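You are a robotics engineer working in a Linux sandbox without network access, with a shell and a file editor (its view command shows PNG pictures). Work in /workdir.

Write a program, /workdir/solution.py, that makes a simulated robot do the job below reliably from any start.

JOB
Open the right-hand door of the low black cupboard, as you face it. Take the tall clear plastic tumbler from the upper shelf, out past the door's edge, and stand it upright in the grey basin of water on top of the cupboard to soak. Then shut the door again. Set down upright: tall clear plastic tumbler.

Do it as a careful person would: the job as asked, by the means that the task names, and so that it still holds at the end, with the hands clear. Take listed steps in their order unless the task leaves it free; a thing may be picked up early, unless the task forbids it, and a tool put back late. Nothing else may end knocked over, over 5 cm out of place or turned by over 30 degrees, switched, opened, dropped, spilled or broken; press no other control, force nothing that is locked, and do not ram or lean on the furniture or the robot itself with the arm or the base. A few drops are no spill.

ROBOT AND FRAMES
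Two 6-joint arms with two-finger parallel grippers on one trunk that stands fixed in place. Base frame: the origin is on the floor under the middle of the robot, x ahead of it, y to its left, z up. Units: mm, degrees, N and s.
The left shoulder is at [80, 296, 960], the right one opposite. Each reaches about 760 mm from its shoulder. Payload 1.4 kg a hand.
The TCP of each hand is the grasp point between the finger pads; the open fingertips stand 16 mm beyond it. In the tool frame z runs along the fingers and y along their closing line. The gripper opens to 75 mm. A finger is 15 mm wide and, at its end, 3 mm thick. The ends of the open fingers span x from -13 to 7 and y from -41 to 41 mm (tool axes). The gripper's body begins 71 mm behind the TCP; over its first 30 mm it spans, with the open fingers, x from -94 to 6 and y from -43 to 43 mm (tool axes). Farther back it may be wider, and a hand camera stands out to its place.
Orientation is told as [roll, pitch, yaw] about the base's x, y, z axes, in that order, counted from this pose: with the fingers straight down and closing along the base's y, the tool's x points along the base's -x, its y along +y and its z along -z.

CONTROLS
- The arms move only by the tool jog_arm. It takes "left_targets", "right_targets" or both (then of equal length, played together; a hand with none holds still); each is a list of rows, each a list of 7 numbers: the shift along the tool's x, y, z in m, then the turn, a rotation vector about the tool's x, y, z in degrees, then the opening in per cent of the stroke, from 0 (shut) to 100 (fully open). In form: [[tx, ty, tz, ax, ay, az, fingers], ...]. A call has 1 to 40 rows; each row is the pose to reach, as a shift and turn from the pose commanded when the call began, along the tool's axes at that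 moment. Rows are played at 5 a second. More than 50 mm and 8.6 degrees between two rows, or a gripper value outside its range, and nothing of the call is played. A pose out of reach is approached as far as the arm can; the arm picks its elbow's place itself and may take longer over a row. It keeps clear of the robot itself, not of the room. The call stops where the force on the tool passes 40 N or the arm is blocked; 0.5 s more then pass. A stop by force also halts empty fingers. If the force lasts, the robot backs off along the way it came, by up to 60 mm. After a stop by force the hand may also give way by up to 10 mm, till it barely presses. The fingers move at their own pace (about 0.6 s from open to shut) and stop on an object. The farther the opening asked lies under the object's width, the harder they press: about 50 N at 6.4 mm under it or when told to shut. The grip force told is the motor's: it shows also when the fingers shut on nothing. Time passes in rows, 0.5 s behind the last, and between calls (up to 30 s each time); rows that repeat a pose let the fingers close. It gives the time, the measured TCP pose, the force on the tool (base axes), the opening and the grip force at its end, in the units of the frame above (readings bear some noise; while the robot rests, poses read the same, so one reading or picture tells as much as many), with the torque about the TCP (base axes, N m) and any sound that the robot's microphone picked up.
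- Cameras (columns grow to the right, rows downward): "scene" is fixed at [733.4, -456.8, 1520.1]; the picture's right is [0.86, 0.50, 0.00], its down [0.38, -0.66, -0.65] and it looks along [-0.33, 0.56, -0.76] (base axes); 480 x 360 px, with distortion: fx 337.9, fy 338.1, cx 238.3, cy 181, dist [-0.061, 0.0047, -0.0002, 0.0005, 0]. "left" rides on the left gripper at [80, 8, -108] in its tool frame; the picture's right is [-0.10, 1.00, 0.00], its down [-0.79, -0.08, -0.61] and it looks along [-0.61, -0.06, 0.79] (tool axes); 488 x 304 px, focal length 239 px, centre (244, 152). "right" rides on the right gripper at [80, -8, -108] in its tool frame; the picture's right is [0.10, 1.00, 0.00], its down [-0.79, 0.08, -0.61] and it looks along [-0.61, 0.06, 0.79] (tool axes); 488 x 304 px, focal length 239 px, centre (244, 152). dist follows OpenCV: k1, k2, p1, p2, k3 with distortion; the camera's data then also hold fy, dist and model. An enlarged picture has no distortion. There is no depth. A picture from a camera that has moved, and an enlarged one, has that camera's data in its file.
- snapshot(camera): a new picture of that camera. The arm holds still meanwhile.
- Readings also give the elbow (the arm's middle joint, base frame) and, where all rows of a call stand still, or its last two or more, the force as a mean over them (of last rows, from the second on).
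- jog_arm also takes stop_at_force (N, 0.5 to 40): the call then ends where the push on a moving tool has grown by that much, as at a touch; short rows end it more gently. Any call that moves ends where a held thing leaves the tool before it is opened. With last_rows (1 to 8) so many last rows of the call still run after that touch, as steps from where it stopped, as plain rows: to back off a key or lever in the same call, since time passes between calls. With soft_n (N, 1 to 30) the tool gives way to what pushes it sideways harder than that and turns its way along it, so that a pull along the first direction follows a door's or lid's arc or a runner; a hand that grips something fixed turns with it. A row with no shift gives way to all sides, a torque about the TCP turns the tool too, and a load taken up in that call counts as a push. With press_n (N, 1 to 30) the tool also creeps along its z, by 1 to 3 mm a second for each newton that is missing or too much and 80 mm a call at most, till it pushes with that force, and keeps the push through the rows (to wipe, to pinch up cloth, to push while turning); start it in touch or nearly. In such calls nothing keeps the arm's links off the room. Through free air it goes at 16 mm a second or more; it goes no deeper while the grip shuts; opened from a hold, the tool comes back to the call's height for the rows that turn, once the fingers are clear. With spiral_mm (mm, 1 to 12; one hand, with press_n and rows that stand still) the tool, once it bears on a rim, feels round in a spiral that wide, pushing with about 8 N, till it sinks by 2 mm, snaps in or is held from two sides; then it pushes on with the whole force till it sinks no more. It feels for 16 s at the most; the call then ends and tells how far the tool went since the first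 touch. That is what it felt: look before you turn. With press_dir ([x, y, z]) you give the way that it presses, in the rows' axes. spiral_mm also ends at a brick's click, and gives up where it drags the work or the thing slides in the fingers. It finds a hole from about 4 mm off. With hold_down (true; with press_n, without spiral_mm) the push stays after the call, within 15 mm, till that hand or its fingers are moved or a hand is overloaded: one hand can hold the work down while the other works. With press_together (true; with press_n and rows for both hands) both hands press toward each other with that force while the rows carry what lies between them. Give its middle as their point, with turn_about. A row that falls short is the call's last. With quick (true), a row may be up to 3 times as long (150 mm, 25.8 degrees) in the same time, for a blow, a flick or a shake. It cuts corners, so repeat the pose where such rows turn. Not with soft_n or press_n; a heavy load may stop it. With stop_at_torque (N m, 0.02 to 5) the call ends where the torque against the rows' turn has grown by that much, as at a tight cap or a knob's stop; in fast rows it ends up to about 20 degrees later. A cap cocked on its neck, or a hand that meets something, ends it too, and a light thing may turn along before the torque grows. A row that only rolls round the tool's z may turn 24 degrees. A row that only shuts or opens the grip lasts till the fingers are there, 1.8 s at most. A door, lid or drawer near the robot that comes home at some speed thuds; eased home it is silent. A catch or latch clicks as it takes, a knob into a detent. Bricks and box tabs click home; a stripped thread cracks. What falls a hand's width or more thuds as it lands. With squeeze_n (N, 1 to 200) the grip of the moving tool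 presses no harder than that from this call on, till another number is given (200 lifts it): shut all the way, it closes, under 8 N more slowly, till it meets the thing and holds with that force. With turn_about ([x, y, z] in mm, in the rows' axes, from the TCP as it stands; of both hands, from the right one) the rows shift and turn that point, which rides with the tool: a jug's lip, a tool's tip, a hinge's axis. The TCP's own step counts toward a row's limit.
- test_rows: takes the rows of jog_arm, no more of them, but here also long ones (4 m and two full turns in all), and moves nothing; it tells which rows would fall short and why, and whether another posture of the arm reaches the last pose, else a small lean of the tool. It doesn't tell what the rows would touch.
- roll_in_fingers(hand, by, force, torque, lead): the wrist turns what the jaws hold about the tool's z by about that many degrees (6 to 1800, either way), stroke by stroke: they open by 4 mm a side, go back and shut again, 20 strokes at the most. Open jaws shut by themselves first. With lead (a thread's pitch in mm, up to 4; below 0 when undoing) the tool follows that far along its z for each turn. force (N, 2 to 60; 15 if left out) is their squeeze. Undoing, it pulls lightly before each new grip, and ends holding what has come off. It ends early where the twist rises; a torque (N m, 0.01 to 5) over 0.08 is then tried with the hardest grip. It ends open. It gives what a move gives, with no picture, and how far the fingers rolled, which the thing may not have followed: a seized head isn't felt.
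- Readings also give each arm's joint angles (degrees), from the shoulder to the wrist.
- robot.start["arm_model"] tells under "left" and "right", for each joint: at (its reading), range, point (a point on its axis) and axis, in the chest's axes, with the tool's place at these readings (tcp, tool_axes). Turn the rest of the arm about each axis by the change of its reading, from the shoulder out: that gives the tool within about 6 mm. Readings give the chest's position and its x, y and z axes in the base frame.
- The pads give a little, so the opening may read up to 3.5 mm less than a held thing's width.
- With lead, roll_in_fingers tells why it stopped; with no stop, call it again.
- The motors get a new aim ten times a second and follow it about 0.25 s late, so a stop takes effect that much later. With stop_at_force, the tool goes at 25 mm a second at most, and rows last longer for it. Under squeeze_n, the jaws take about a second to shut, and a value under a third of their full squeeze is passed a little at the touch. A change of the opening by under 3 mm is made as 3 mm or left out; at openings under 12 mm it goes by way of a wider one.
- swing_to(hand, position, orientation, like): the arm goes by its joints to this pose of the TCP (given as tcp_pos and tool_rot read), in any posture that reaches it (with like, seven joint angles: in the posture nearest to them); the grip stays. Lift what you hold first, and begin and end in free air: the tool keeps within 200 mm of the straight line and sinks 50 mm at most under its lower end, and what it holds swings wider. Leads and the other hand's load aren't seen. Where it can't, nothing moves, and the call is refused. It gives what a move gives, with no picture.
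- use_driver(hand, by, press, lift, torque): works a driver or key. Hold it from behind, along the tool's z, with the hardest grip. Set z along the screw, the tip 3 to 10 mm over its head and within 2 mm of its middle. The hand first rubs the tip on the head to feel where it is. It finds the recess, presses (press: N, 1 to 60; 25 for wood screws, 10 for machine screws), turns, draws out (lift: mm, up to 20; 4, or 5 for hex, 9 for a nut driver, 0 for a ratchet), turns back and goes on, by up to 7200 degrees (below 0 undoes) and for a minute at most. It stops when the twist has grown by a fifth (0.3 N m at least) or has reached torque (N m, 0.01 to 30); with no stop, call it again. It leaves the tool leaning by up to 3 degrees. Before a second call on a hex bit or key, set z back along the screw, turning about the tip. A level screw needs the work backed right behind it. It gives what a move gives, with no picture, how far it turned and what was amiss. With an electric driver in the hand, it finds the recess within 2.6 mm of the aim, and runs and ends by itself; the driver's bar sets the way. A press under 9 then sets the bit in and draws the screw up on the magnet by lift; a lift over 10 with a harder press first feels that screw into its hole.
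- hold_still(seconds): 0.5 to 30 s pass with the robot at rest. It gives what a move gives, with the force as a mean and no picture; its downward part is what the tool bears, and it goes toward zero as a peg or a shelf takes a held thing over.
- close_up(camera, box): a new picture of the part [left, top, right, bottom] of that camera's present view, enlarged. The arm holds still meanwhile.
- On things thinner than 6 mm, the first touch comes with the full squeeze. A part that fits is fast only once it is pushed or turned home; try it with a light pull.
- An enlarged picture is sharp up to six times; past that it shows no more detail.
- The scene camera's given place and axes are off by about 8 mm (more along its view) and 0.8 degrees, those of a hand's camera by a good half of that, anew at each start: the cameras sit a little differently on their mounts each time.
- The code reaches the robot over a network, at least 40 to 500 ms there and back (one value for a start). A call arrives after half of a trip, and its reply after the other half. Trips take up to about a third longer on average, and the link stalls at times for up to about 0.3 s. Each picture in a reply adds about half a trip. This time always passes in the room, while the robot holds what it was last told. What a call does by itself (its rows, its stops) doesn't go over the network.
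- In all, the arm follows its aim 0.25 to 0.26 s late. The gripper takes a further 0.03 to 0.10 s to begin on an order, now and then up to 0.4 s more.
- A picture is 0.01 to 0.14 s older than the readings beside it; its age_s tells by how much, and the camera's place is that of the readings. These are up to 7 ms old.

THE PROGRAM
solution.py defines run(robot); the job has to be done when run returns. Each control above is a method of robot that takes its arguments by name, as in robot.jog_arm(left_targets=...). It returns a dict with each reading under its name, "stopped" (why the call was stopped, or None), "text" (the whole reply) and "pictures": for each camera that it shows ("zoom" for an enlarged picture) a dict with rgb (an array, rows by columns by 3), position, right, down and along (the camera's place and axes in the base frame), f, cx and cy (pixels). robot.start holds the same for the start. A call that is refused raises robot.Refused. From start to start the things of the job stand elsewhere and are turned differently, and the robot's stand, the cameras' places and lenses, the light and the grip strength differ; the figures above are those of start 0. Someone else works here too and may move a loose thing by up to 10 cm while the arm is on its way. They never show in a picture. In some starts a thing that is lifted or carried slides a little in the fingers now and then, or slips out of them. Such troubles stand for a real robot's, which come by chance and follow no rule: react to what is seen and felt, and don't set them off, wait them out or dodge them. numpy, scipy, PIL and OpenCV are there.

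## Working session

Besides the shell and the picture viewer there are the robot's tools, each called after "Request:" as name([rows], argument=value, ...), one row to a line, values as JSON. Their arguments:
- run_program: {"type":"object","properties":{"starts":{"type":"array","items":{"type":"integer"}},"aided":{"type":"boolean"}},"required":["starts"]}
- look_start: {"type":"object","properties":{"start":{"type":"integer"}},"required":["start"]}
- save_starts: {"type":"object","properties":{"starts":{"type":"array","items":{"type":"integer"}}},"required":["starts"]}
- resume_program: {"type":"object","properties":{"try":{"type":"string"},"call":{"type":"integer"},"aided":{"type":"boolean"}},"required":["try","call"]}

Start 0 reads:
time: 0.0
left_tcp_pos: [309.3, 243.1, 1005.2]
left_tool_rot: [-0.4, 0.1, 0.0]
left_ft_force: [-0.4, -0.8, -0.1]
left_torque: [0.0, 0.0, -0.01]
left_gripper_width: 75.1
left_grasp_force: 0.0
left_joint angles: [10.8, 6.0, 0.0, 92.5, 81.5, 89.6, 10.7]
left_elbow: [107.1, 291.1, 1223.2]
right_tcp_pos: [271.5, -20.9, 1006.4]
right_tool_rot: [0.6, 0.0, 0.1]
right_ft_force: [0.7, 0.0, -0.3]
right_torque: [0.02, 0.0, -0.01]
right_gripper_width: 75.1
right_grasp_force: 0.2
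right_joint angles: [47.4, 24.3, 0.0, 68.9, 86.3, 89.6, 47.3]
right_elbow: [146.9, -204.9, 1200.9]
chest position: [0.0, 0.1, 960.2]
chest axes: [[1.0, 0.0, 0.0], [0.0, 1.0, 0.0], [0.0, 0.0, 1.0]]
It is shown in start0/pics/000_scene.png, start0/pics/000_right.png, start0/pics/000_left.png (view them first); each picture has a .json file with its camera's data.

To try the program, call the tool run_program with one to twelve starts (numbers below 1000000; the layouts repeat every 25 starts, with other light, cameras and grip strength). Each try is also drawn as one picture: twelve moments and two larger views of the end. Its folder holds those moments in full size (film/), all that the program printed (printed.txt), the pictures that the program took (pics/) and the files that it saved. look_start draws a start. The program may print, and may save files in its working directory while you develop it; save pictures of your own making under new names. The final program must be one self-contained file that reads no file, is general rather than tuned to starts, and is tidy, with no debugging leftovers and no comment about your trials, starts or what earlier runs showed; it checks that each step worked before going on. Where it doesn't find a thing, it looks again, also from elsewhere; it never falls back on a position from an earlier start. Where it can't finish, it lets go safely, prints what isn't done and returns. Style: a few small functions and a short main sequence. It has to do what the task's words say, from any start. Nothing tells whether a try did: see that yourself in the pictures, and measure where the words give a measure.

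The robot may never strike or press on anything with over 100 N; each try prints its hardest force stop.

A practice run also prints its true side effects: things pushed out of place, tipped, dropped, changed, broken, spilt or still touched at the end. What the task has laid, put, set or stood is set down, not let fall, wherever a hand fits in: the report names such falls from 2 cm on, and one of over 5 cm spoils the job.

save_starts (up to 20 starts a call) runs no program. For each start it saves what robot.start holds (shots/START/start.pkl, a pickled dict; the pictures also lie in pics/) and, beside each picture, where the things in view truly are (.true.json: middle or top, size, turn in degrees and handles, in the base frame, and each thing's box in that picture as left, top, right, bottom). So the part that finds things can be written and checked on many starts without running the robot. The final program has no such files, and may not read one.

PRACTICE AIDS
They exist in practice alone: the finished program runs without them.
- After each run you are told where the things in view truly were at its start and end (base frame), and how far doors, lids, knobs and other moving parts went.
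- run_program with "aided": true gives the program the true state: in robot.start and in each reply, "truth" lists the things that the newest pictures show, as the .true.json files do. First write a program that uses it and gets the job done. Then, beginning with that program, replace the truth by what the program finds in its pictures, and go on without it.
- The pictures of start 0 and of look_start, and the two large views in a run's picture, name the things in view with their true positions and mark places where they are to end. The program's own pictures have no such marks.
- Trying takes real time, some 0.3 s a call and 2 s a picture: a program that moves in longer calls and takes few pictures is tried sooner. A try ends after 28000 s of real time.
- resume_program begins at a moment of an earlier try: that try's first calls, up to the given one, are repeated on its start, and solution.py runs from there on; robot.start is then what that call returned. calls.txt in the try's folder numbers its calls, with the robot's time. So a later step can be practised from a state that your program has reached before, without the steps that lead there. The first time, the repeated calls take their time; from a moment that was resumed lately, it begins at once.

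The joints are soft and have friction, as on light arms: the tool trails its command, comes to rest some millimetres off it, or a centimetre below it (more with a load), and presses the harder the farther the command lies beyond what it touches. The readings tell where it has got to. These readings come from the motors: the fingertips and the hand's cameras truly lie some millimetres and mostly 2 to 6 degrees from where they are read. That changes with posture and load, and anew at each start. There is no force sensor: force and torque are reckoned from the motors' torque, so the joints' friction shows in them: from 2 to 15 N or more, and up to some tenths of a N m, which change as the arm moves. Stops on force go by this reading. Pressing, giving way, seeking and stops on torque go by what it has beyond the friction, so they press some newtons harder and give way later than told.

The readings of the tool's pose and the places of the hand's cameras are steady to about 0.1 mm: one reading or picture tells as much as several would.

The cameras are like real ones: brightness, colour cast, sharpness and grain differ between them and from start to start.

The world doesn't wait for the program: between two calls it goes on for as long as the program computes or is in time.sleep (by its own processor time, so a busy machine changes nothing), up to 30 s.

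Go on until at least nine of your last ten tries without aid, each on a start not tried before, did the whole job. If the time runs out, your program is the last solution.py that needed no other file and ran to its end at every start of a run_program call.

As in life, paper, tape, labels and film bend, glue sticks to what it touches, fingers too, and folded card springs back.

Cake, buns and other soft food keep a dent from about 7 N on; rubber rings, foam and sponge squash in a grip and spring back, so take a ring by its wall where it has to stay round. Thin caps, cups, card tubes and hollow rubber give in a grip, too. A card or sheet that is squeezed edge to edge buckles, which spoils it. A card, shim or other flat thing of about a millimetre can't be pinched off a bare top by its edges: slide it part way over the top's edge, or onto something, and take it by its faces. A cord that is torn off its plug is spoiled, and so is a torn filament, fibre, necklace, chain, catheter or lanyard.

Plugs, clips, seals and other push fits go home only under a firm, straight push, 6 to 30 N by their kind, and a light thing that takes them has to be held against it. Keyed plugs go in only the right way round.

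```bash
cd /workdir; ls -laR . | head -50; cat start0/pics/*.json; nproc; free -g; python3 -c "import cv2, scipy, numpy; print(cv2.__version__, scipy.__version__, numpy.__version__)"; pip list 2>/dev/null
```

```text
.:
total 16
drwxr-xr-x  4 agent agent 4096 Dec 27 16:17 .
drwxr-xr-x 22 root  root  4096 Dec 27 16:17 ..
drwxr-xr-x  2 agent agent 4096 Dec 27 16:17 pics
drwxr-xr-x  3 agent agent 4096 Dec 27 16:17 start0

./pics:
total 8
drwxr-xr-x 2 agent agent 4096 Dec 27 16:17 .
drwxr-xr-x 4 agent agent 4096 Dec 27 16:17 ..

./start0:
total 12
drwxr-xr-x 3 agent agent 4096 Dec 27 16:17 .
drwxr-xr-x 4 agent agent 4096 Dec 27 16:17 ..
drwxr-xr-x 2 agent agent 4096 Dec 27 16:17 pics

./start0/pics:
total 700
drwxr-xr-x 2 agent agent   4096 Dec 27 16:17 .
drwxr-xr-x 3 agent agent   4096 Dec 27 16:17 ..
-rw-r--r-- 1 agent agent    197 Jan  1  1970 000_left.json
-rw-r--r-- 1 agent agent 256940 Jan  1  1970 000_left.png
-rw-r--r-- 1 agent agent    193 Jan  1  1970 000_right.json
-rw-r--r-- 1 agent agent 208616 Jan  1  1970 000_right.png
-rw-r--r-- 1 agent agent    273 Jan  1  1970 000_scene.json
-rw-r--r-- 1 agent agent 228476 Jan  1  1970 000_scene.png
{"position": [228.8, 252.2, 1112.3], "right": [0.0982, 0.9951, -0.0059], "down": [0.788, -0.0741, 0.6112], "along": [0.6078, -0.0647, -0.7915], "f": 239.3, "cx": 244.0, "cy": 152.0, "age_s": 0.097}{"position": [191.2, -29.4, 1113.4], "right": [-0.0993, 0.995, 0.0113], "down": [0.7873, 0.0716, 0.6123], "along": [0.6084, 0.0697, -0.7906], "f": 239.3, "cx": 244.0, "cy": 152.0, "age_s": 0.1}{"position": [733.4, -456.8, 1520.1], "right": [0.8635, 0.5043, 0.0], "down": [0.3835, -0.6566, -0.6495], "along": [-0.3275, 0.5608, -0.7604], "f": 337.9, "cx": 238.3, "cy": 181.0, "fy": 338.1, "dist": [-0.061, 0.0047, -0.0002, 0.0005, 0], "model":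 "radial", "age_s": 0.08}2
               total        used        free      shared  buff/cache   available
Mem:               3           0           3           0           0           3
Swap:              0           0           0
4.12.0 1.16.1 2.3.5
```

View /workdir/start0/pics/000_scene.png

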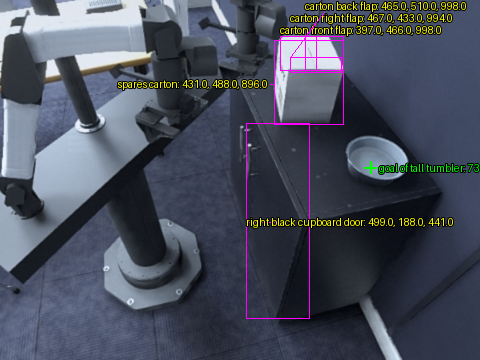

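View /workdir/start0/pics/000_right.png

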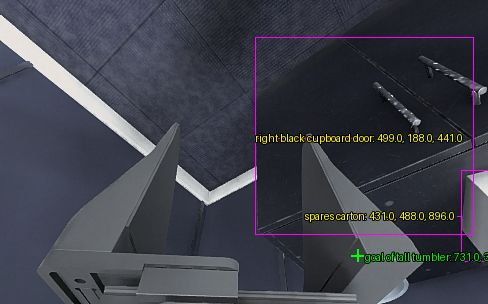

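View /workdir/start0/pics/000_left.png

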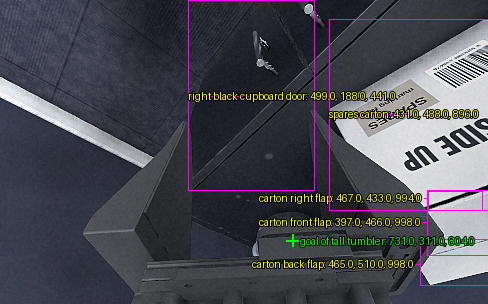

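Request:
save_starts(starts=[0,1,2,3,4,5,6,7,8,9,10,11,12,13,14,15,16,17,18,19])

```text
shots/0: start.pkl, pics/000_scene.true.json, pics/000_right.true.json, pics/000_left.true.json
shots/1: start.pkl, pics/000_scene.true.json, pics/000_right.true.json, pics/000_left.true.json
shots/2: start.pkl, pics/000_scene.true.json, pics/000_right.true.json, pics/000_left.true.json
shots/3: start.pkl, pics/000_scene.true.json, pics/000_right.true.json, pics/000_left.true.json
shots/4: start.pkl, pics/000_scene.true.json, pics/000_right.true.json, pics/000_left.true.json
shots/5: start.pkl, pics/000_scene.true.json, pics/000_right.true.json, pics/000_left.true.json
shots/6: start.pkl, pics/000_scene.true.json, pics/000_right.true.json, pics/000_left.true.json
shots/7: start.pkl, pics/000_scene.true.json, pics/000_right.true.json, pics/000_left.true.json
shots/8: start.pkl, pics/000_scene.true.json, pics/000_right.true.json, pics/000_left.true.json
shots/9: start.pkl, pics/000_scene.true.json, pics/000_right.true.json, pics/000_left.true.json
shots/10: start.pkl, pics/000_scene.true.json, pics/000_right.true.json, pics/000_left.true.json
shots/11: start.pkl, pics/000_scene.true.json, pics/000_right.true.json, pics/000_left.true.json
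shots/12: start.pkl, pics/000_scene.true.json, pics/000_right.true.json, pics/000_left.true.json
shots/13: start.pkl, pics/000_scene.true.json, pics/000_right.true.json, pics/000_left.true.json
shots/14: start.pkl, pics/000_scene.true.json, pics/000_right.true.json, pics/000_left.true.json
shots/15: start.pkl, pics/000_scene.true.json, pics/000_right.true.json, pics/000_left.true.json
shots/16: start.pkl, pics/000_scene.true.json, pics/000_right.true.json, pics/000_left.true.json
shots/17: start.pkl, pics/000_scene.true.json, pics/000_right.true.json, pics/000_left.true.json
shots/18: start.pkl, pics/000_scene.true.json, pics/000_right.true.json, pics/000_left.true.json
shots/19: start.pkl, pics/000_scene.true.json, pics/000_right.true.json, pics/000_left.true.json
```

Request:
look_start(start=1)

```text
time: 0.0
left_tcp_pos: [320.7, 232.4, 1005.6]
left_tool_rot: [0.2, -0.4, 0.0]
left_ft_force: [0.0, 0.6, -0.2]
left_torque: [0.02, 0.02, -0.01]
left_gripper_width: 75.0
left_grasp_force: 0.0
left_joint angles: [12.7, 8.6, 0.0, 89.4, 81.6, 90.3, 12.7]
left_elbow: [118.2, 286.8, 1221.0]
right_tcp_pos: [268.4, -43.9, 1005.8]
right_tool_rot: [0.4, 0.1, 0.2]
right_ft_force: [0.0, -0.2, -0.7]
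right_torque: [0.01, 0.01, 0.0]
right_gripper_width: 75.0
right_grasp_force: 0.0
right_joint angles: [45.2, 19.8, 0.0, 75.4, 84.6, 89.6, 45.0]
right_elbow: [137.0, -222.1, 1207.9]
chest position: [-0.1, -0.1, 960.1]
chest axes: [[1.0, 0.0, 0.0], [0.0, 1.0, 0.0], [0.0, 0.0, 1.0]]
pictures: runs/002_start1/pics/000_scene.png, runs/002_start1/pics/000_right.png, runs/002_start1/pics/000_left.png
```

Request:
save_starts(starts=[20,21,22,23,24,25,26,27,28,29,30,31,32,33,34,35,36,37,38,39])

```text
shots/20: start.pkl, pics/000_scene.true.json, pics/000_right.true.json, pics/000_left.true.json
shots/21: start.pkl, pics/000_scene.true.json, pics/000_right.true.json, pics/000_left.true.json
shots/22: start.pkl, pics/000_scene.true.json, pics/000_right.true.json, pics/000_left.true.json
shots/23: start.pkl, pics/000_scene.true.json, pics/000_right.true.json, pics/000_left.true.json
shots/24: start.pkl, pics/000_scene.true.json, pics/000_right.true.json, pics/000_left.true.json
shots/25: start.pkl, pics/000_scene.true.json, pics/000_right.true.json, pics/000_left.true.json
shots/26: start.pkl, pics/000_scene.true.json, pics/000_right.true.json, pics/000_left.true.json
shots/27: start.pkl, pics/000_scene.true.json, pics/000_right.true.json, pics/000_left.true.json
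shots/28: start.pkl, pics/000_scene.true.json, pics/000_right.true.json, pics/000_left.true.json
shots/29: start.pkl, pics/000_scene.true.json, pics/000_right.true.json, pics/000_left.true.json
shots/30: start.pkl, pics/000_scene.true.json, pics/000_right.true.json, pics/000_left.true.json
shots/31: start.pkl, pics/000_scene.true.json, pics/000_right.true.json, pics/000_left.true.json
shots/32: start.pkl, pics/000_scene.true.json, pics/000_right.true.json, pics/000_left.true.json
shots/33: start.pkl, pics/000_scene.true.json, pics/000_right.true.json, pics/000_left.true.json
shots/34: start.pkl, pics/000_scene.true.json, pics/000_right.true.json, pics/000_left.true.json
shots/35: start.pkl, pics/000_scene.true.json, pics/000_right.true.json, pics/000_left.true.json
shots/36: start.pkl, pics/000_scene.true.json, pics/000_right.true.json, pics/000_left.true.json
shots/37: start.pkl, pics/000_scene.true.json, pics/000_right.true.json, pics/000_left.true.json
shots/38: start.pkl, pics/000_scene.true.json, pics/000_right.true.json, pics/000_left.true.json
shots/39: start.pkl, pics/000_scene.true.json, pics/000_right.true.json, pics/000_left.true.json
```

```bash
cd /workdir; ls shots/0 shots/0/pics; for c in scene right left; do cat shots/0/pics/000_$c.true.json; echo; done; python3 -c "
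import pickle,pprint
d=pickle.load(open('shots/0/start.pkl','rb'))
for k,v in d.items():
    if k=='pictures':
        for c,p in v.items(): print(c,{a:(b if a!='rgb' else b.shape) for a,b in p.items()})
    else: print(k, repr(v))
"
```

```text
shots/0:
pics
start.pkl

shots/0/pics:
000_left.json
000_left.png
000_left.true.json
000_right.json
000_right.png
000_right.true.json
000_scene.json
000_scene.png
000_scene.true.json
{"time_s": 0.0, "things": [{"name": "right black cupboard door", "centre": [499.0, 188.0, 441.0], "handles": [[357.0, 263.0, 670.0]], "moves": "turns", "axis": [0.0, 0.0, 1.0], "pivot": [633.0, 41.0, 440.0], "now": 0.0, "shut_open": [0.0, 108.0], "box": [246, 123, 309, 318]}, {"name": "water basin", "top": [731.0, 311.0, 804.0], "size": [96.0, 96.0], "yaw": 156.0}, {"name": "carton front flap", "centre": [397.0, 466.0, 998.0], "handles": [[430.0, 487.0, 998.0]], "moves": "turns", "axis": [0.54, -0.84, 0.0], "pivot": [364.0, 444.0, 998.0], "now": -0.0, "shut_open": [0.0, 200.0], "box": [280, 36, 316, 70]}, {"name": "carton right flap", "centre": [467.0, 433.0, 994.0], "handles": [[448.0, 463.0, 994.0]], "moves": "turns", "axis": [0.84, 0.54, 0.0], "pivot": [486.0, 404.0, 994.0], "now": -0.0, "shut_open": [0.0, 200.0], "box": [290, 57, 341, 72]}, {"name": "spares carton", "centre": [431.0, 488.0, 896.0], "size": [200.0, 160.0, 192.0], "yaw": -57.0, "tilt": 0, "foot_top_z": [800.0, 992.0], "box": [274, 40, 343, 124]}, {"name": "carton back flap", "centre": [465.0, 510.0, 998.0], "handles": [[432.0, 489.0, 998.0]], "moves": "turns", "axis": [-0.54, 0.84, 0.0], "pivot": [498.0, 531.0, 998.0], "now": -0.0, "shut_open": [0.0, 200.0], "box": [305, 36, 343, 70]}]}
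{"time_s": 0.0, "things": [{"name": "right black cupboard door", "centre": [499.0, 188.0, 441.0], "handles": [[357.0, 263.0, 670.0]], "moves": "turns", "axis": [0.0, 0.0, 1.0], "pivot": [633.0, 41.0, 440.0], "now": 0.0, "shut_open": [0.0, 108.0], "box": [255, 37, 473, 234]}, {"name": "water basin", "top": [731.0, 311.0, 804.0], "size": [96.0, 96.0], "yaw": 156.0}, {"name": "carton front flap", "centre": [397.0, 466.0, 998.0], "handles": [[430.0, 487.0, 998.0]], "moves": "turns", "axis": [0.54, -0.84, 0.0], "pivot": [364.0, 444.0, 998.0], "now": -0.0, "shut_open": [0.0, 200.0]}, {"name": "carton right flap", "centre": [467.0, 433.0, 994.0], "handles": [[448.0, 463.0, 994.0]], "moves": "turns", "axis": [0.84, 0.54, 0.0], "pivot": [486.0, 404.0, 994.0], "now": -0.0, "shut_open": [0.0, 200.0]}, {"name": "spares carton", "centre": [431.0, 488.0, 896.0], "size": [200.0, 160.0, 192.0], "yaw": -57.0, "tilt": 0, "foot_top_z": [800.0, 992.0], "box": [461, 170, 488, 261]}, {"name": "carton back flap", "centre": [465.0, 510.0, 998.0], "handles": [[432.0, 489.0, 998.0]], "moves": "turns", "axis": [-0.54, 0.84, 0.0], "pivot": [498.0, 531.0, 998.0], "now": -0.0, "shut_open": [0.0, 200.0]}]}
{"time_s": 0.0, "things": [{"name": "right black cupboard door", "centre": [499.0, 188.0, 441.0], "handles": [[357.0, 263.0, 670.0]], "moves": "turns", "axis": [0.0, 0.0, 1.0], "pivot": [633.0, 41.0, 440.0], "now": 0.0, "shut_open": [0.0, 108.0], "box": [188, 0, 314, 190]}, {"name": "water basin", "top": [731.0, 311.0, 804.0], "size": [96.0, 96.0], "yaw": 156.0}, {"name": "carton front flap", "centre": [397.0, 466.0, 998.0], "handles": [[430.0, 487.0, 998.0]], "moves": "turns", "axis": [0.54, -0.84, 0.0], "pivot": [364.0, 444.0, 998.0], "now": -0.0, "shut_open": [0.0, 200.0], "box": [427, 190, 488,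 255]}, {"name": "carton right flap", "centre": [467.0, 433.0, 994.0], "handles": [[448.0, 463.0, 994.0]], "moves": "turns", "axis": [0.84, 0.54, 0.0], "pivot": [486.0, 404.0, 994.0], "now": -0.0, "shut_open": [0.0, 200.0], "box": [428, 191, 482, 210]}, {"name": "spares carton", "centre": [431.0, 488.0, 896.0], "size": [200.0, 160.0, 192.0], "yaw": -57.0, "tilt": 0, "foot_top_z": [800.0, 992.0], "box": [329, 19, 488, 210]}, {"name": "carton back flap", "centre": [465.0, 510.0, 998.0], "handles": [[432.0, 489.0, 998.0]], "moves": "turns", "axis": [-0.54, 0.84, 0.0], "pivot": [498.0, 531.0, 998.0], "now": -0.0, "shut_open": [0.0, 200.0], "box": [420, 239, 488, 285]}]}
stopped None
text 'time: 0.0\nleft_tcp_pos: [309.3, 243.1, 1005.2]\nleft_tool_rot: [-0.4, 0.1, 0.0]\nleft_ft_force: [-0.4, -0.8, -0.1]\nleft_torque: [0.0, 0.0, -0.01]\nleft_gripper_width: 75.1\nleft_grasp_force: 0.0\nleft_joint angles: [10.8, 6.0, 0.0, 92.5, 81.5, 89.6, 10.7]\nleft_elbow: [107.1, 291.1, 1223.2]\nright_tcp_pos: [271.5, -20.9, 1006.4]\nright_tool_rot: [0.6, 0.0, 0.1]\nright_ft_force: [0.7, 0.0, -0.3]\nright_torque: [0.02, 0.0, -0.01]\nright_gripper_width: 75.1\nright_grasp_force: 0.2\nright_joint angles: [47.4, 24.3, 0.0, 68.9, 86.3, 89.6, 47.3]\nright_elbow: [146.9, -204.9, 1200.9]\nchest position: [0.0, 0.1, 960.2]\nchest axes: [[1.0, 0.0, 0.0], [0.0, 1.0, 0.0], [0.0, 0.0, 1.0]]'
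time 0.0
left_tcp_pos [309.3, 243.1, 1005.2]
left_tool_rot [-0.4, 0.1, 0.0]
left_ft_force [-0.4, -0.8, -0.1]
left_torque [0.0, 0.0, -0.01]
left_gripper_width 75.1
left_grasp_force 0.0
left_joint angles [10.8, 6.0, 0.0, 92.5, 81.5, 89.6, 10.7]
left_elbow [107.1, 291.1, 1223.2]
right_tcp_pos [271.5, -20.9, 1006.4]
right_tool_rot [0.6, 0.0, 0.1]
right_ft_force [0.7, 0.0, -0.3]
right_torque [0.02, 0.0, -0.01]
right_gripper_width 75.1
right_grasp_force 0.2
right_joint angles [47.4, 24.3, 0.0, 68.9, 86.3, 89.6, 47.3]
right_elbow [146.9, -204.9, 1200.9]
chest position [0.0, 0.1, 960.2]
chest axes [[1.0, 0.0, 0.0], [0.0, 1.0, 0.0], [0.0, 0.0, 1.0]]
scene {'position': array([ 733.4, -456.8, 1520.1]), 'right': array([0.8635, 0.5043, 0.    ]), 'down': array([ 0.3835, -0.6566, -0.6495]), 'along': array([-0.3275,  0.5608, -0.7604]), 'f': 337.9, 'cx': 238.3, 'cy': 181.0, 'fy': 338.1, 'dist': array([-0.061 ,  0.0047, -0.0002,  0.0005,  0.    ]), 'model': 'radial', 'age_s': 0.08, 'rgb': (360, 480, 3)}
right {'position': array([ 191.2,  -29.4, 1113.4]), 'right': array([-0.0993,  0.995 ,  0.0113]), 'down': array([0.7873, 0.0716, 0.6123]), 'along': array([ 0.6084,  0.0697, -0.7906]), 'f': 239.3, 'cx': 244.0, 'cy': 152.0, 'age_s': 0.1, 'rgb': (304, 488, 3)}
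left {'position': array([ 228.8,  252.2, 1112.3]), 'right': array([ 0.0982,  0.9951, -0.0059]), 'down': array([ 0.788 , -0.0741,  0.6112]), 'along': array([ 0.6078, -0.0647, -0.7915]), 'f': 239.3, 'cx': 244.0, 'cy': 152.0, 'age_s': 0.097, 'rgb': (304, 488, 3)}
arm_model {'left': {'at': [10.75, 6.01, 0.0, 92.52, 81.46, 89.61, 10.7], 'range': [[-148.0, 173.0], [-88.0, 118.0], [0.0, 0.0], [2.0, 175.0], [-88.0, 88.0], [2.0, 178.0], [-118.0, 118.0]], 'point': [[60.0, 300.0, -40.9], [79.6, 296.2, 0.0], [79.6, 296.2, 0.0], [106.8, 291.1, 262.5], [353.6, 244.2, 285.5], [392.4, 236.9, 211.5], [353.6, 244.0, 176.2]], 'axis': [[0.0, 0.0, -1.0], [0.1865, 0.9824, 0.0], [0.0, 0.0, 0.0], [0.1865, 0.9824, 0.0], [0.1865, 0.9824, 0.0], [0.9824, -0.1865, 0.0001], [0.0012, 0.0067, 1.0]], 'slides': [False, False, False, False, False, False, False], 'tcp': [309.4, 243.2, 45.3], 'tool_axes': [[-1.0, 0.0008, 0.0012], [0.0008, 1.0, -0.0067], [-0.0012, -0.0067, -1.0]]}, 'right': {'at': [47.38, 24.3, 0.0, 68.92, 86.33, 89.57, 47.28], 'range': [[-148.0, 173.0], [-88.0, 118.0], [0.0, 0.0], [2.0, 175.0], [-88.0, 88.0], [2.0, 178.0], [-118.0, 118.0]], 'point': [[60.0, -300.0, -40.9], [73.5, -285.3, 0.0], [73.5, -285.3, 0.0], [147.1, -205.3, 240.6], [315.0, -22.8, 286.7], [342.2, 6.6, 213.0], [315.4, -22.0, 177.4]], 'axis': [[0.0, 0.0, 1.0], [-0.7359, 0.6771, 0.0], [0.0, 0.0, 0.0], [-0.7359, 0.6771, 0.0], [-0.7359, 0.6771, 0.0], [-0.6771, -0.7359, -0.0076], [-0.0003, 0.0107, -0.9999]], 'slides': [False, False, False, False, False, False, False], 'tcp': [271.4, -20.7, 46.4], 'tool_axes': [[-1.0, -0.0018, 0.0003], [-0.0018, 0.9999, 0.0107], [-0.0003, 0.0107, -0.9999]]}}
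```

```bash
cd /workdir; cat > summ.py <<'E'
import json,pickle,numpy as np
from PIL import Image
for s in range(40):
    T={}
    for c in ['scene','left','right']:
        for t in json.load(open(f'shots/{s}/pics/000_{c}.true.json'))['things']: T[t['name']]=t
    d=pickle.load(open(f'shots/{s}/start.pkl','rb'))
    D=T.get('right black cupboard door')
    p=np.array(D['pivot']);c=np.array(D['centre'])
    a=np.degrees(np.arctan2(*(c-p)[[1,0]]))
    print(s,'piv',D['pivot'],'h',D['handles'],'ang %.1f'%a,'basin',T.get('water basin',{}).get('top'),T.get('water basin',{}).get('size'),'carton',T.get('spares carton',{}).get('centre'),T.get('spares carton',{}).get('yaw'), d['pictures']['scene']['position'],d['chest position'], [k for k in T if 'carton' not in k and k not in('water basin','right black cupboard door')])
for k in range(3):
    M=Image.new('RGB',(480*4,360*3))
    for i in range(12):
        s=k*12+i
        M.paste(Image.fromarray(pickle.load(open(f'shots/{s}/start.pkl','rb'))['pictures']['scene']['rgb']),(480*(i%4),360*(i//4)))
    M.save(f'pics/m{k}.png')
E
python3 summ.py
```

```text
0 piv [633.0, 41.0, 440.0] h [[357.0, 263.0, 670.0]] ang 132.4 basin [731.0, 311.0, 804.0] [96.0, 96.0] carton [431.0, 488.0, 896.0] -57.0 [ 733.4 -456.8 1520.1] [0.0, 0.1, 960.2] []
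1 piv [669.0, 77.0, 440.0] h [[393.0, 299.0, 670.0]] ang 132.6 basin None [168.0, 168.0, 57.0] carton [467.0, 523.0, 896.0] -57.0 [ 431.5 -584.2 1435. ] [-0.1, -0.1, 960.1] []
2 piv [633.0, 42.0, 440.0] h [[357.0, 264.0, 670.0]] ang 132.4 basin None [168.0, 168.0, 57.0] carton [431.0, 488.0, 896.0] -57.0 [ 542.6 -495.1 1519.2] [-0.0, -0.1, 960.0] []
3 piv [704.0, -29.0, 440.0] h [[428.0, 193.0, 670.0]] ang 132.6 basin None [168.0, 168.0, 57.0] carton [502.0, 417.0, 896.0] -57.0 [ 292.8 -588.5 1489. ] [-0.1, -0.1, 960.1] []
4 piv [704.0, 41.0, 440.0] h [[428.0, 263.0, 670.0]] ang 132.6 basin [736.0, 360.0, 804.0] [96.0, 96.0] carton [502.0, 488.0, 896.0] -57.0 [ 446.8 -765.5 1775.4] [-0.1, 0.0, 959.9] []
5 piv [633.0, 41.0, 440.0] h [[357.0, 263.0, 670.0]] ang 132.4 basin None None carton [431.0, 488.0, 896.0] -57.0 [ 397. -744. 1279.] [-0.1, 0.2, 960.3] []
6 piv [704.0, -29.0, 440.0] h [[428.0, 193.0, 670.0]] ang 132.6 basin [787.0, 246.0, 804.0] [96.0, 96.0] carton [502.0, 417.0, 896.0] -57.0 [ 464.3 -934.6 1670.4] [-0.1, 0.1, 959.9] []
7 piv [633.0, 42.0, 440.0] h [[357.0, 264.0, 670.0]] ang 132.4 basin None [168.0, 168.0, 57.0] carton [431.0, 488.0, 896.0] -57.0 [ 505.6 -592.6 1445.2] [0.0, 0.1, 959.9] []
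8 piv [598.0, 77.0, 440.0] h [[322.0, 299.0, 670.0]] ang 132.6 basin None [168.0, 168.0, 57.0] carton [396.0, 523.0, 896.0] -57.0 [  97.1 -654.7 1307.2] [0.0, 0.1, 960.2] []
9 piv [704.0, -29.0, 440.0] h [[428.0, 193.0, 670.0]] ang 132.6 basin [780.0, 234.0, 804.0] [96.0, 96.0] carton [502.0, 417.0, 896.0] -57.0 [ 765.5  -97.4 2053. ] [-0.0, 0.0, 960.1] []
10 piv [633.0, 41.0, 440.0] h [[357.0, 263.0, 670.0]] ang 132.4 basin None None carton [431.0, 488.0, 896.0] -57.0 [ 322.8 -652.7 1399.4] [-0.1, 0.0, 960.1] []
11 piv [633.0, 112.0, 440.0] h [[357.0, 334.0, 670.0]] ang 132.4 basin [675.0, 417.0, 804.0] [96.0, 96.0] carton [431.0, 559.0, 896.0] -57.0 [ 769.2 -323.5 1569.4] [-0.2, -0.1, 959.9] []
12 piv [669.0, 6.0, 440.0] h [[393.0, 228.0, 670.0]] ang 132.6 basin [705.0, 230.0, 804.0] [96.0, 96.0] carton [467.0, 453.0, 896.0] -57.0 [ 488.7 -505.8 1548.6] [-0.1, -0.1, 959.8] []
13 piv [704.0, -29.0, 440.0] h [[428.0, 193.0, 670.0]] ang 132.6 basin None None carton [502.0, 417.0, 896.0] -57.0 [ 663.3 -675.1 1393.8] [0.0, 0.0, 960.0] []
14 piv [669.0, 77.0, 440.0] h [[393.0, 299.0, 670.0]] ang 132.6 basin [727.0, 346.0, 804.0] [96.0, 96.0] carton [467.0, 523.0, 896.0] -57.0 [-267.8  526.  1811.5] [0.1, 0.1, 960.0] []
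15 piv [669.0, 6.0, 440.0] h [[393.0, 228.0, 670.0]] ang 132.6 basin [737.0, 229.0, 804.0] [96.0, 96.0] carton [467.0, 453.0, 896.0] -57.0 [ 627.7 -622.8 1414.7] [0.1, 0.1, 960.0] []
16 piv [633.0, 112.0, 440.0] h [[357.0, 334.0, 670.0]] ang 132.4 basin None [168.0, 168.0, 57.0] carton [431.0, 559.0, 896.0] -57.0 [ 614.6 -653.3 1768. ] [-0.1, 0.1, 960.0] []
17 piv [704.0, 42.0, 440.0] h [[428.0, 264.0, 670.0]] ang 132.6 basin None None carton [502.0, 488.0, 896.0] -57.0 [ 205.4 -993.5 1464.8] [0.2, 0.0, 959.9] []
18 piv [669.0, 77.0, 440.0] h [[393.0, 299.0, 670.0]] ang 132.6 basin None [168.0, 168.0, 57.0] carton [467.0, 523.0, 896.0] -57.0 [ 460.3 -691.6 1289.8] [0.1, -0.1, 960.1] []
19 piv [633.0, 42.0, 440.0] h [[357.0, 264.0, 670.0]] ang 132.4 basin [698.0, 352.0, 804.0] [96.0, 96.0] carton [431.0, 488.0, 896.0] -57.0 [ 482.3 -847.8 1707.5] [0.1, -0.1, 960.0] []
20 piv [775.0, -29.0, 440.0] h [[499.0, 193.0, 670.0]] ang 132.6 basin [744.0, 249.0, 804.0] [96.0, 96.0] carton [573.0, 417.0, 896.0] -57.0 [ 503.8 -596.1 1498.2] [0.1, 0.0, 960.0] []
21 piv [598.0, 77.0, 440.0] h [[322.0, 299.0, 670.0]] ang 132.6 basin None [168.0, 168.0, 57.0] carton [396.0, 523.0, 896.0] -57.0 [ 605.1 -600.6 1381.2] [0.1, -0.0, 959.9] []
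22 piv [704.0, -29.0, 440.0] h [[428.0, 193.0, 670.0]] ang 132.6 basin [723.0, 164.0, 804.0] [96.0, 96.0] carton [502.0, 417.0, 896.0] -57.0 [ 342.6 -868.  1713.1] [-0.1, 0.0, 960.0] []
23 piv [633.0, 41.0, 440.0] h [[357.0, 263.0, 670.0]] ang 132.4 basin None [168.0, 168.0, 57.0] carton [431.0, 488.0, 896.0] -57.0 [ 540.6 -509.  1536.7] [0.1, -0.0, 960.0] []
24 piv [669.0, 77.0, 440.0] h [[393.0, 299.0, 670.0]] ang 132.6 basin None [168.0, 168.0, 57.0] carton [467.0, 523.0, 896.0] -57.0 [ 367.3 -762.3 1741.6] [-0.1, 0.2, 960.0] []
25 piv [633.0, 41.0, 440.0] h [[357.0, 263.0, 670.0]] ang 132.4 basin None [168.0, 168.0, 57.0] carton [431.0, 488.0, 896.0] -57.0 [ 479.6 -656.9 1400.8] [-0.0, -0.0, 959.9] []
26 piv [669.0, 77.0, 440.0] h [[393.0, 299.0, 670.0]] ang 132.6 basin None [168.0, 168.0, 57.0] carton [467.0, 523.0, 896.0] -57.0 [ 700.7 -592.4 1361.6] [0.1, -0.1, 959.9] []
27 piv [633.0, 42.0, 440.0] h [[357.0, 264.0, 670.0]] ang 132.4 basin None [168.0, 168.0, 57.0] carton [431.0, 488.0, 896.0] -57.0 [ 595.1 -464.9 1527.2] [-0.0, -0.2, 960.0] []
28 piv [704.0, -29.0, 440.0] h [[428.0, 193.0, 670.0]] ang 132.6 basin None [168.0, 168.0, 57.0] carton [502.0, 417.0, 896.0] -57.0 [ 471.8 -562.  1523.3] [-0.1, -0.1, 959.9] []
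29 piv [704.0, 42.0, 440.0] h [[428.0, 264.0, 670.0]] ang 132.6 basin [736.0, 360.0, 804.0] [96.0, 96.0] carton [502.0, 488.0, 896.0] -57.0 [ 149.5 -629.3 1324.7] [0.0, -0.1, 960.2] []
30 piv [633.0, 41.0, 440.0] h [[357.0, 263.0, 670.0]] ang 132.4 basin None None carton [431.0, 488.0, 896.0] -57.0 [  54.  -773.1 1055. ] [-0.0, 0.1, 960.0] []
31 piv [704.0, -29.0, 440.0] h [[428.0, 193.0, 670.0]] ang 132.6 basin [787.0, 245.0, 804.0] [96.0, 96.0] carton [502.0, 417.0, 896.0] -57.0 [ 658.7 -574.2 1508.4] [-0.0, -0.1, 960.0] []
32 piv [633.0, 41.0, 440.0] h [[357.0, 263.0, 670.0]] ang 132.4 basin None [168.0, 168.0, 57.0] carton [431.0, 488.0, 896.0] -57.0 [ 773.5 -594.9 1316.6] [0.0, -0.1, 959.9] []
33 piv [598.0, 77.0, 440.0] h [[322.0, 299.0, 670.0]] ang 132.6 basin None [168.0, 168.0, 57.0] carton [396.0, 523.0, 896.0] -57.0 [  75.6 -904.1 1567.8] [0.2, -0.1, 960.0] []
34 piv [704.0, -29.0, 440.0] h [[428.0, 193.0, 670.0]] ang 132.6 basin [780.0, 234.0, 804.0] [96.0, 96.0] carton [502.0, 417.0, 896.0] -57.0 [ 212.9 -498.  1539.4] [-0.0, 0.1, 960.1] []
35 piv [633.0, 42.0, 440.0] h [[357.0, 264.0, 670.0]] ang 132.4 basin None [168.0, 168.0, 57.0] carton [431.0, 488.0, 896.0] -57.0 [ 540.5 -706.9 1308.6] [-0.0, 0.0, 959.9] []
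36 piv [633.0, 112.0, 440.0] h [[357.0, 334.0, 670.0]] ang 132.4 basin None [168.0, 168.0, 57.0] carton [431.0, 559.0, 896.0] -57.0 [ 766.4 -487.1 1448.3] [0.1, -0.1, 960.0] []
37 piv [669.0, 6.0, 440.0] h [[393.0, 228.0, 670.0]] ang 132.6 basin [705.0, 230.0, 804.0] [96.0, 96.0] carton [467.0, 453.0, 896.0] -57.0 [ 517.5 -713.7 1828.5] [-0.1, -0.1, 960.2] []
38 piv [704.0, -29.0, 440.0] h [[428.0, 193.0, 670.0]] ang 132.6 basin None [168.0, 168.0, 57.0] carton [502.0, 417.0, 896.0] -57.0 [ 291.3 -582.1 1496. ] [-0.1, -0.2, 960.0] []
39 piv [669.0, 77.0, 440.0] h [[393.0, 299.0, 670.0]] ang 132.6 basin None None carton [467.0, 523.0, 896.0] -57.0 [ 240.5 -584.4 1422.5] [-0.1, -0.1, 960.0] []
```

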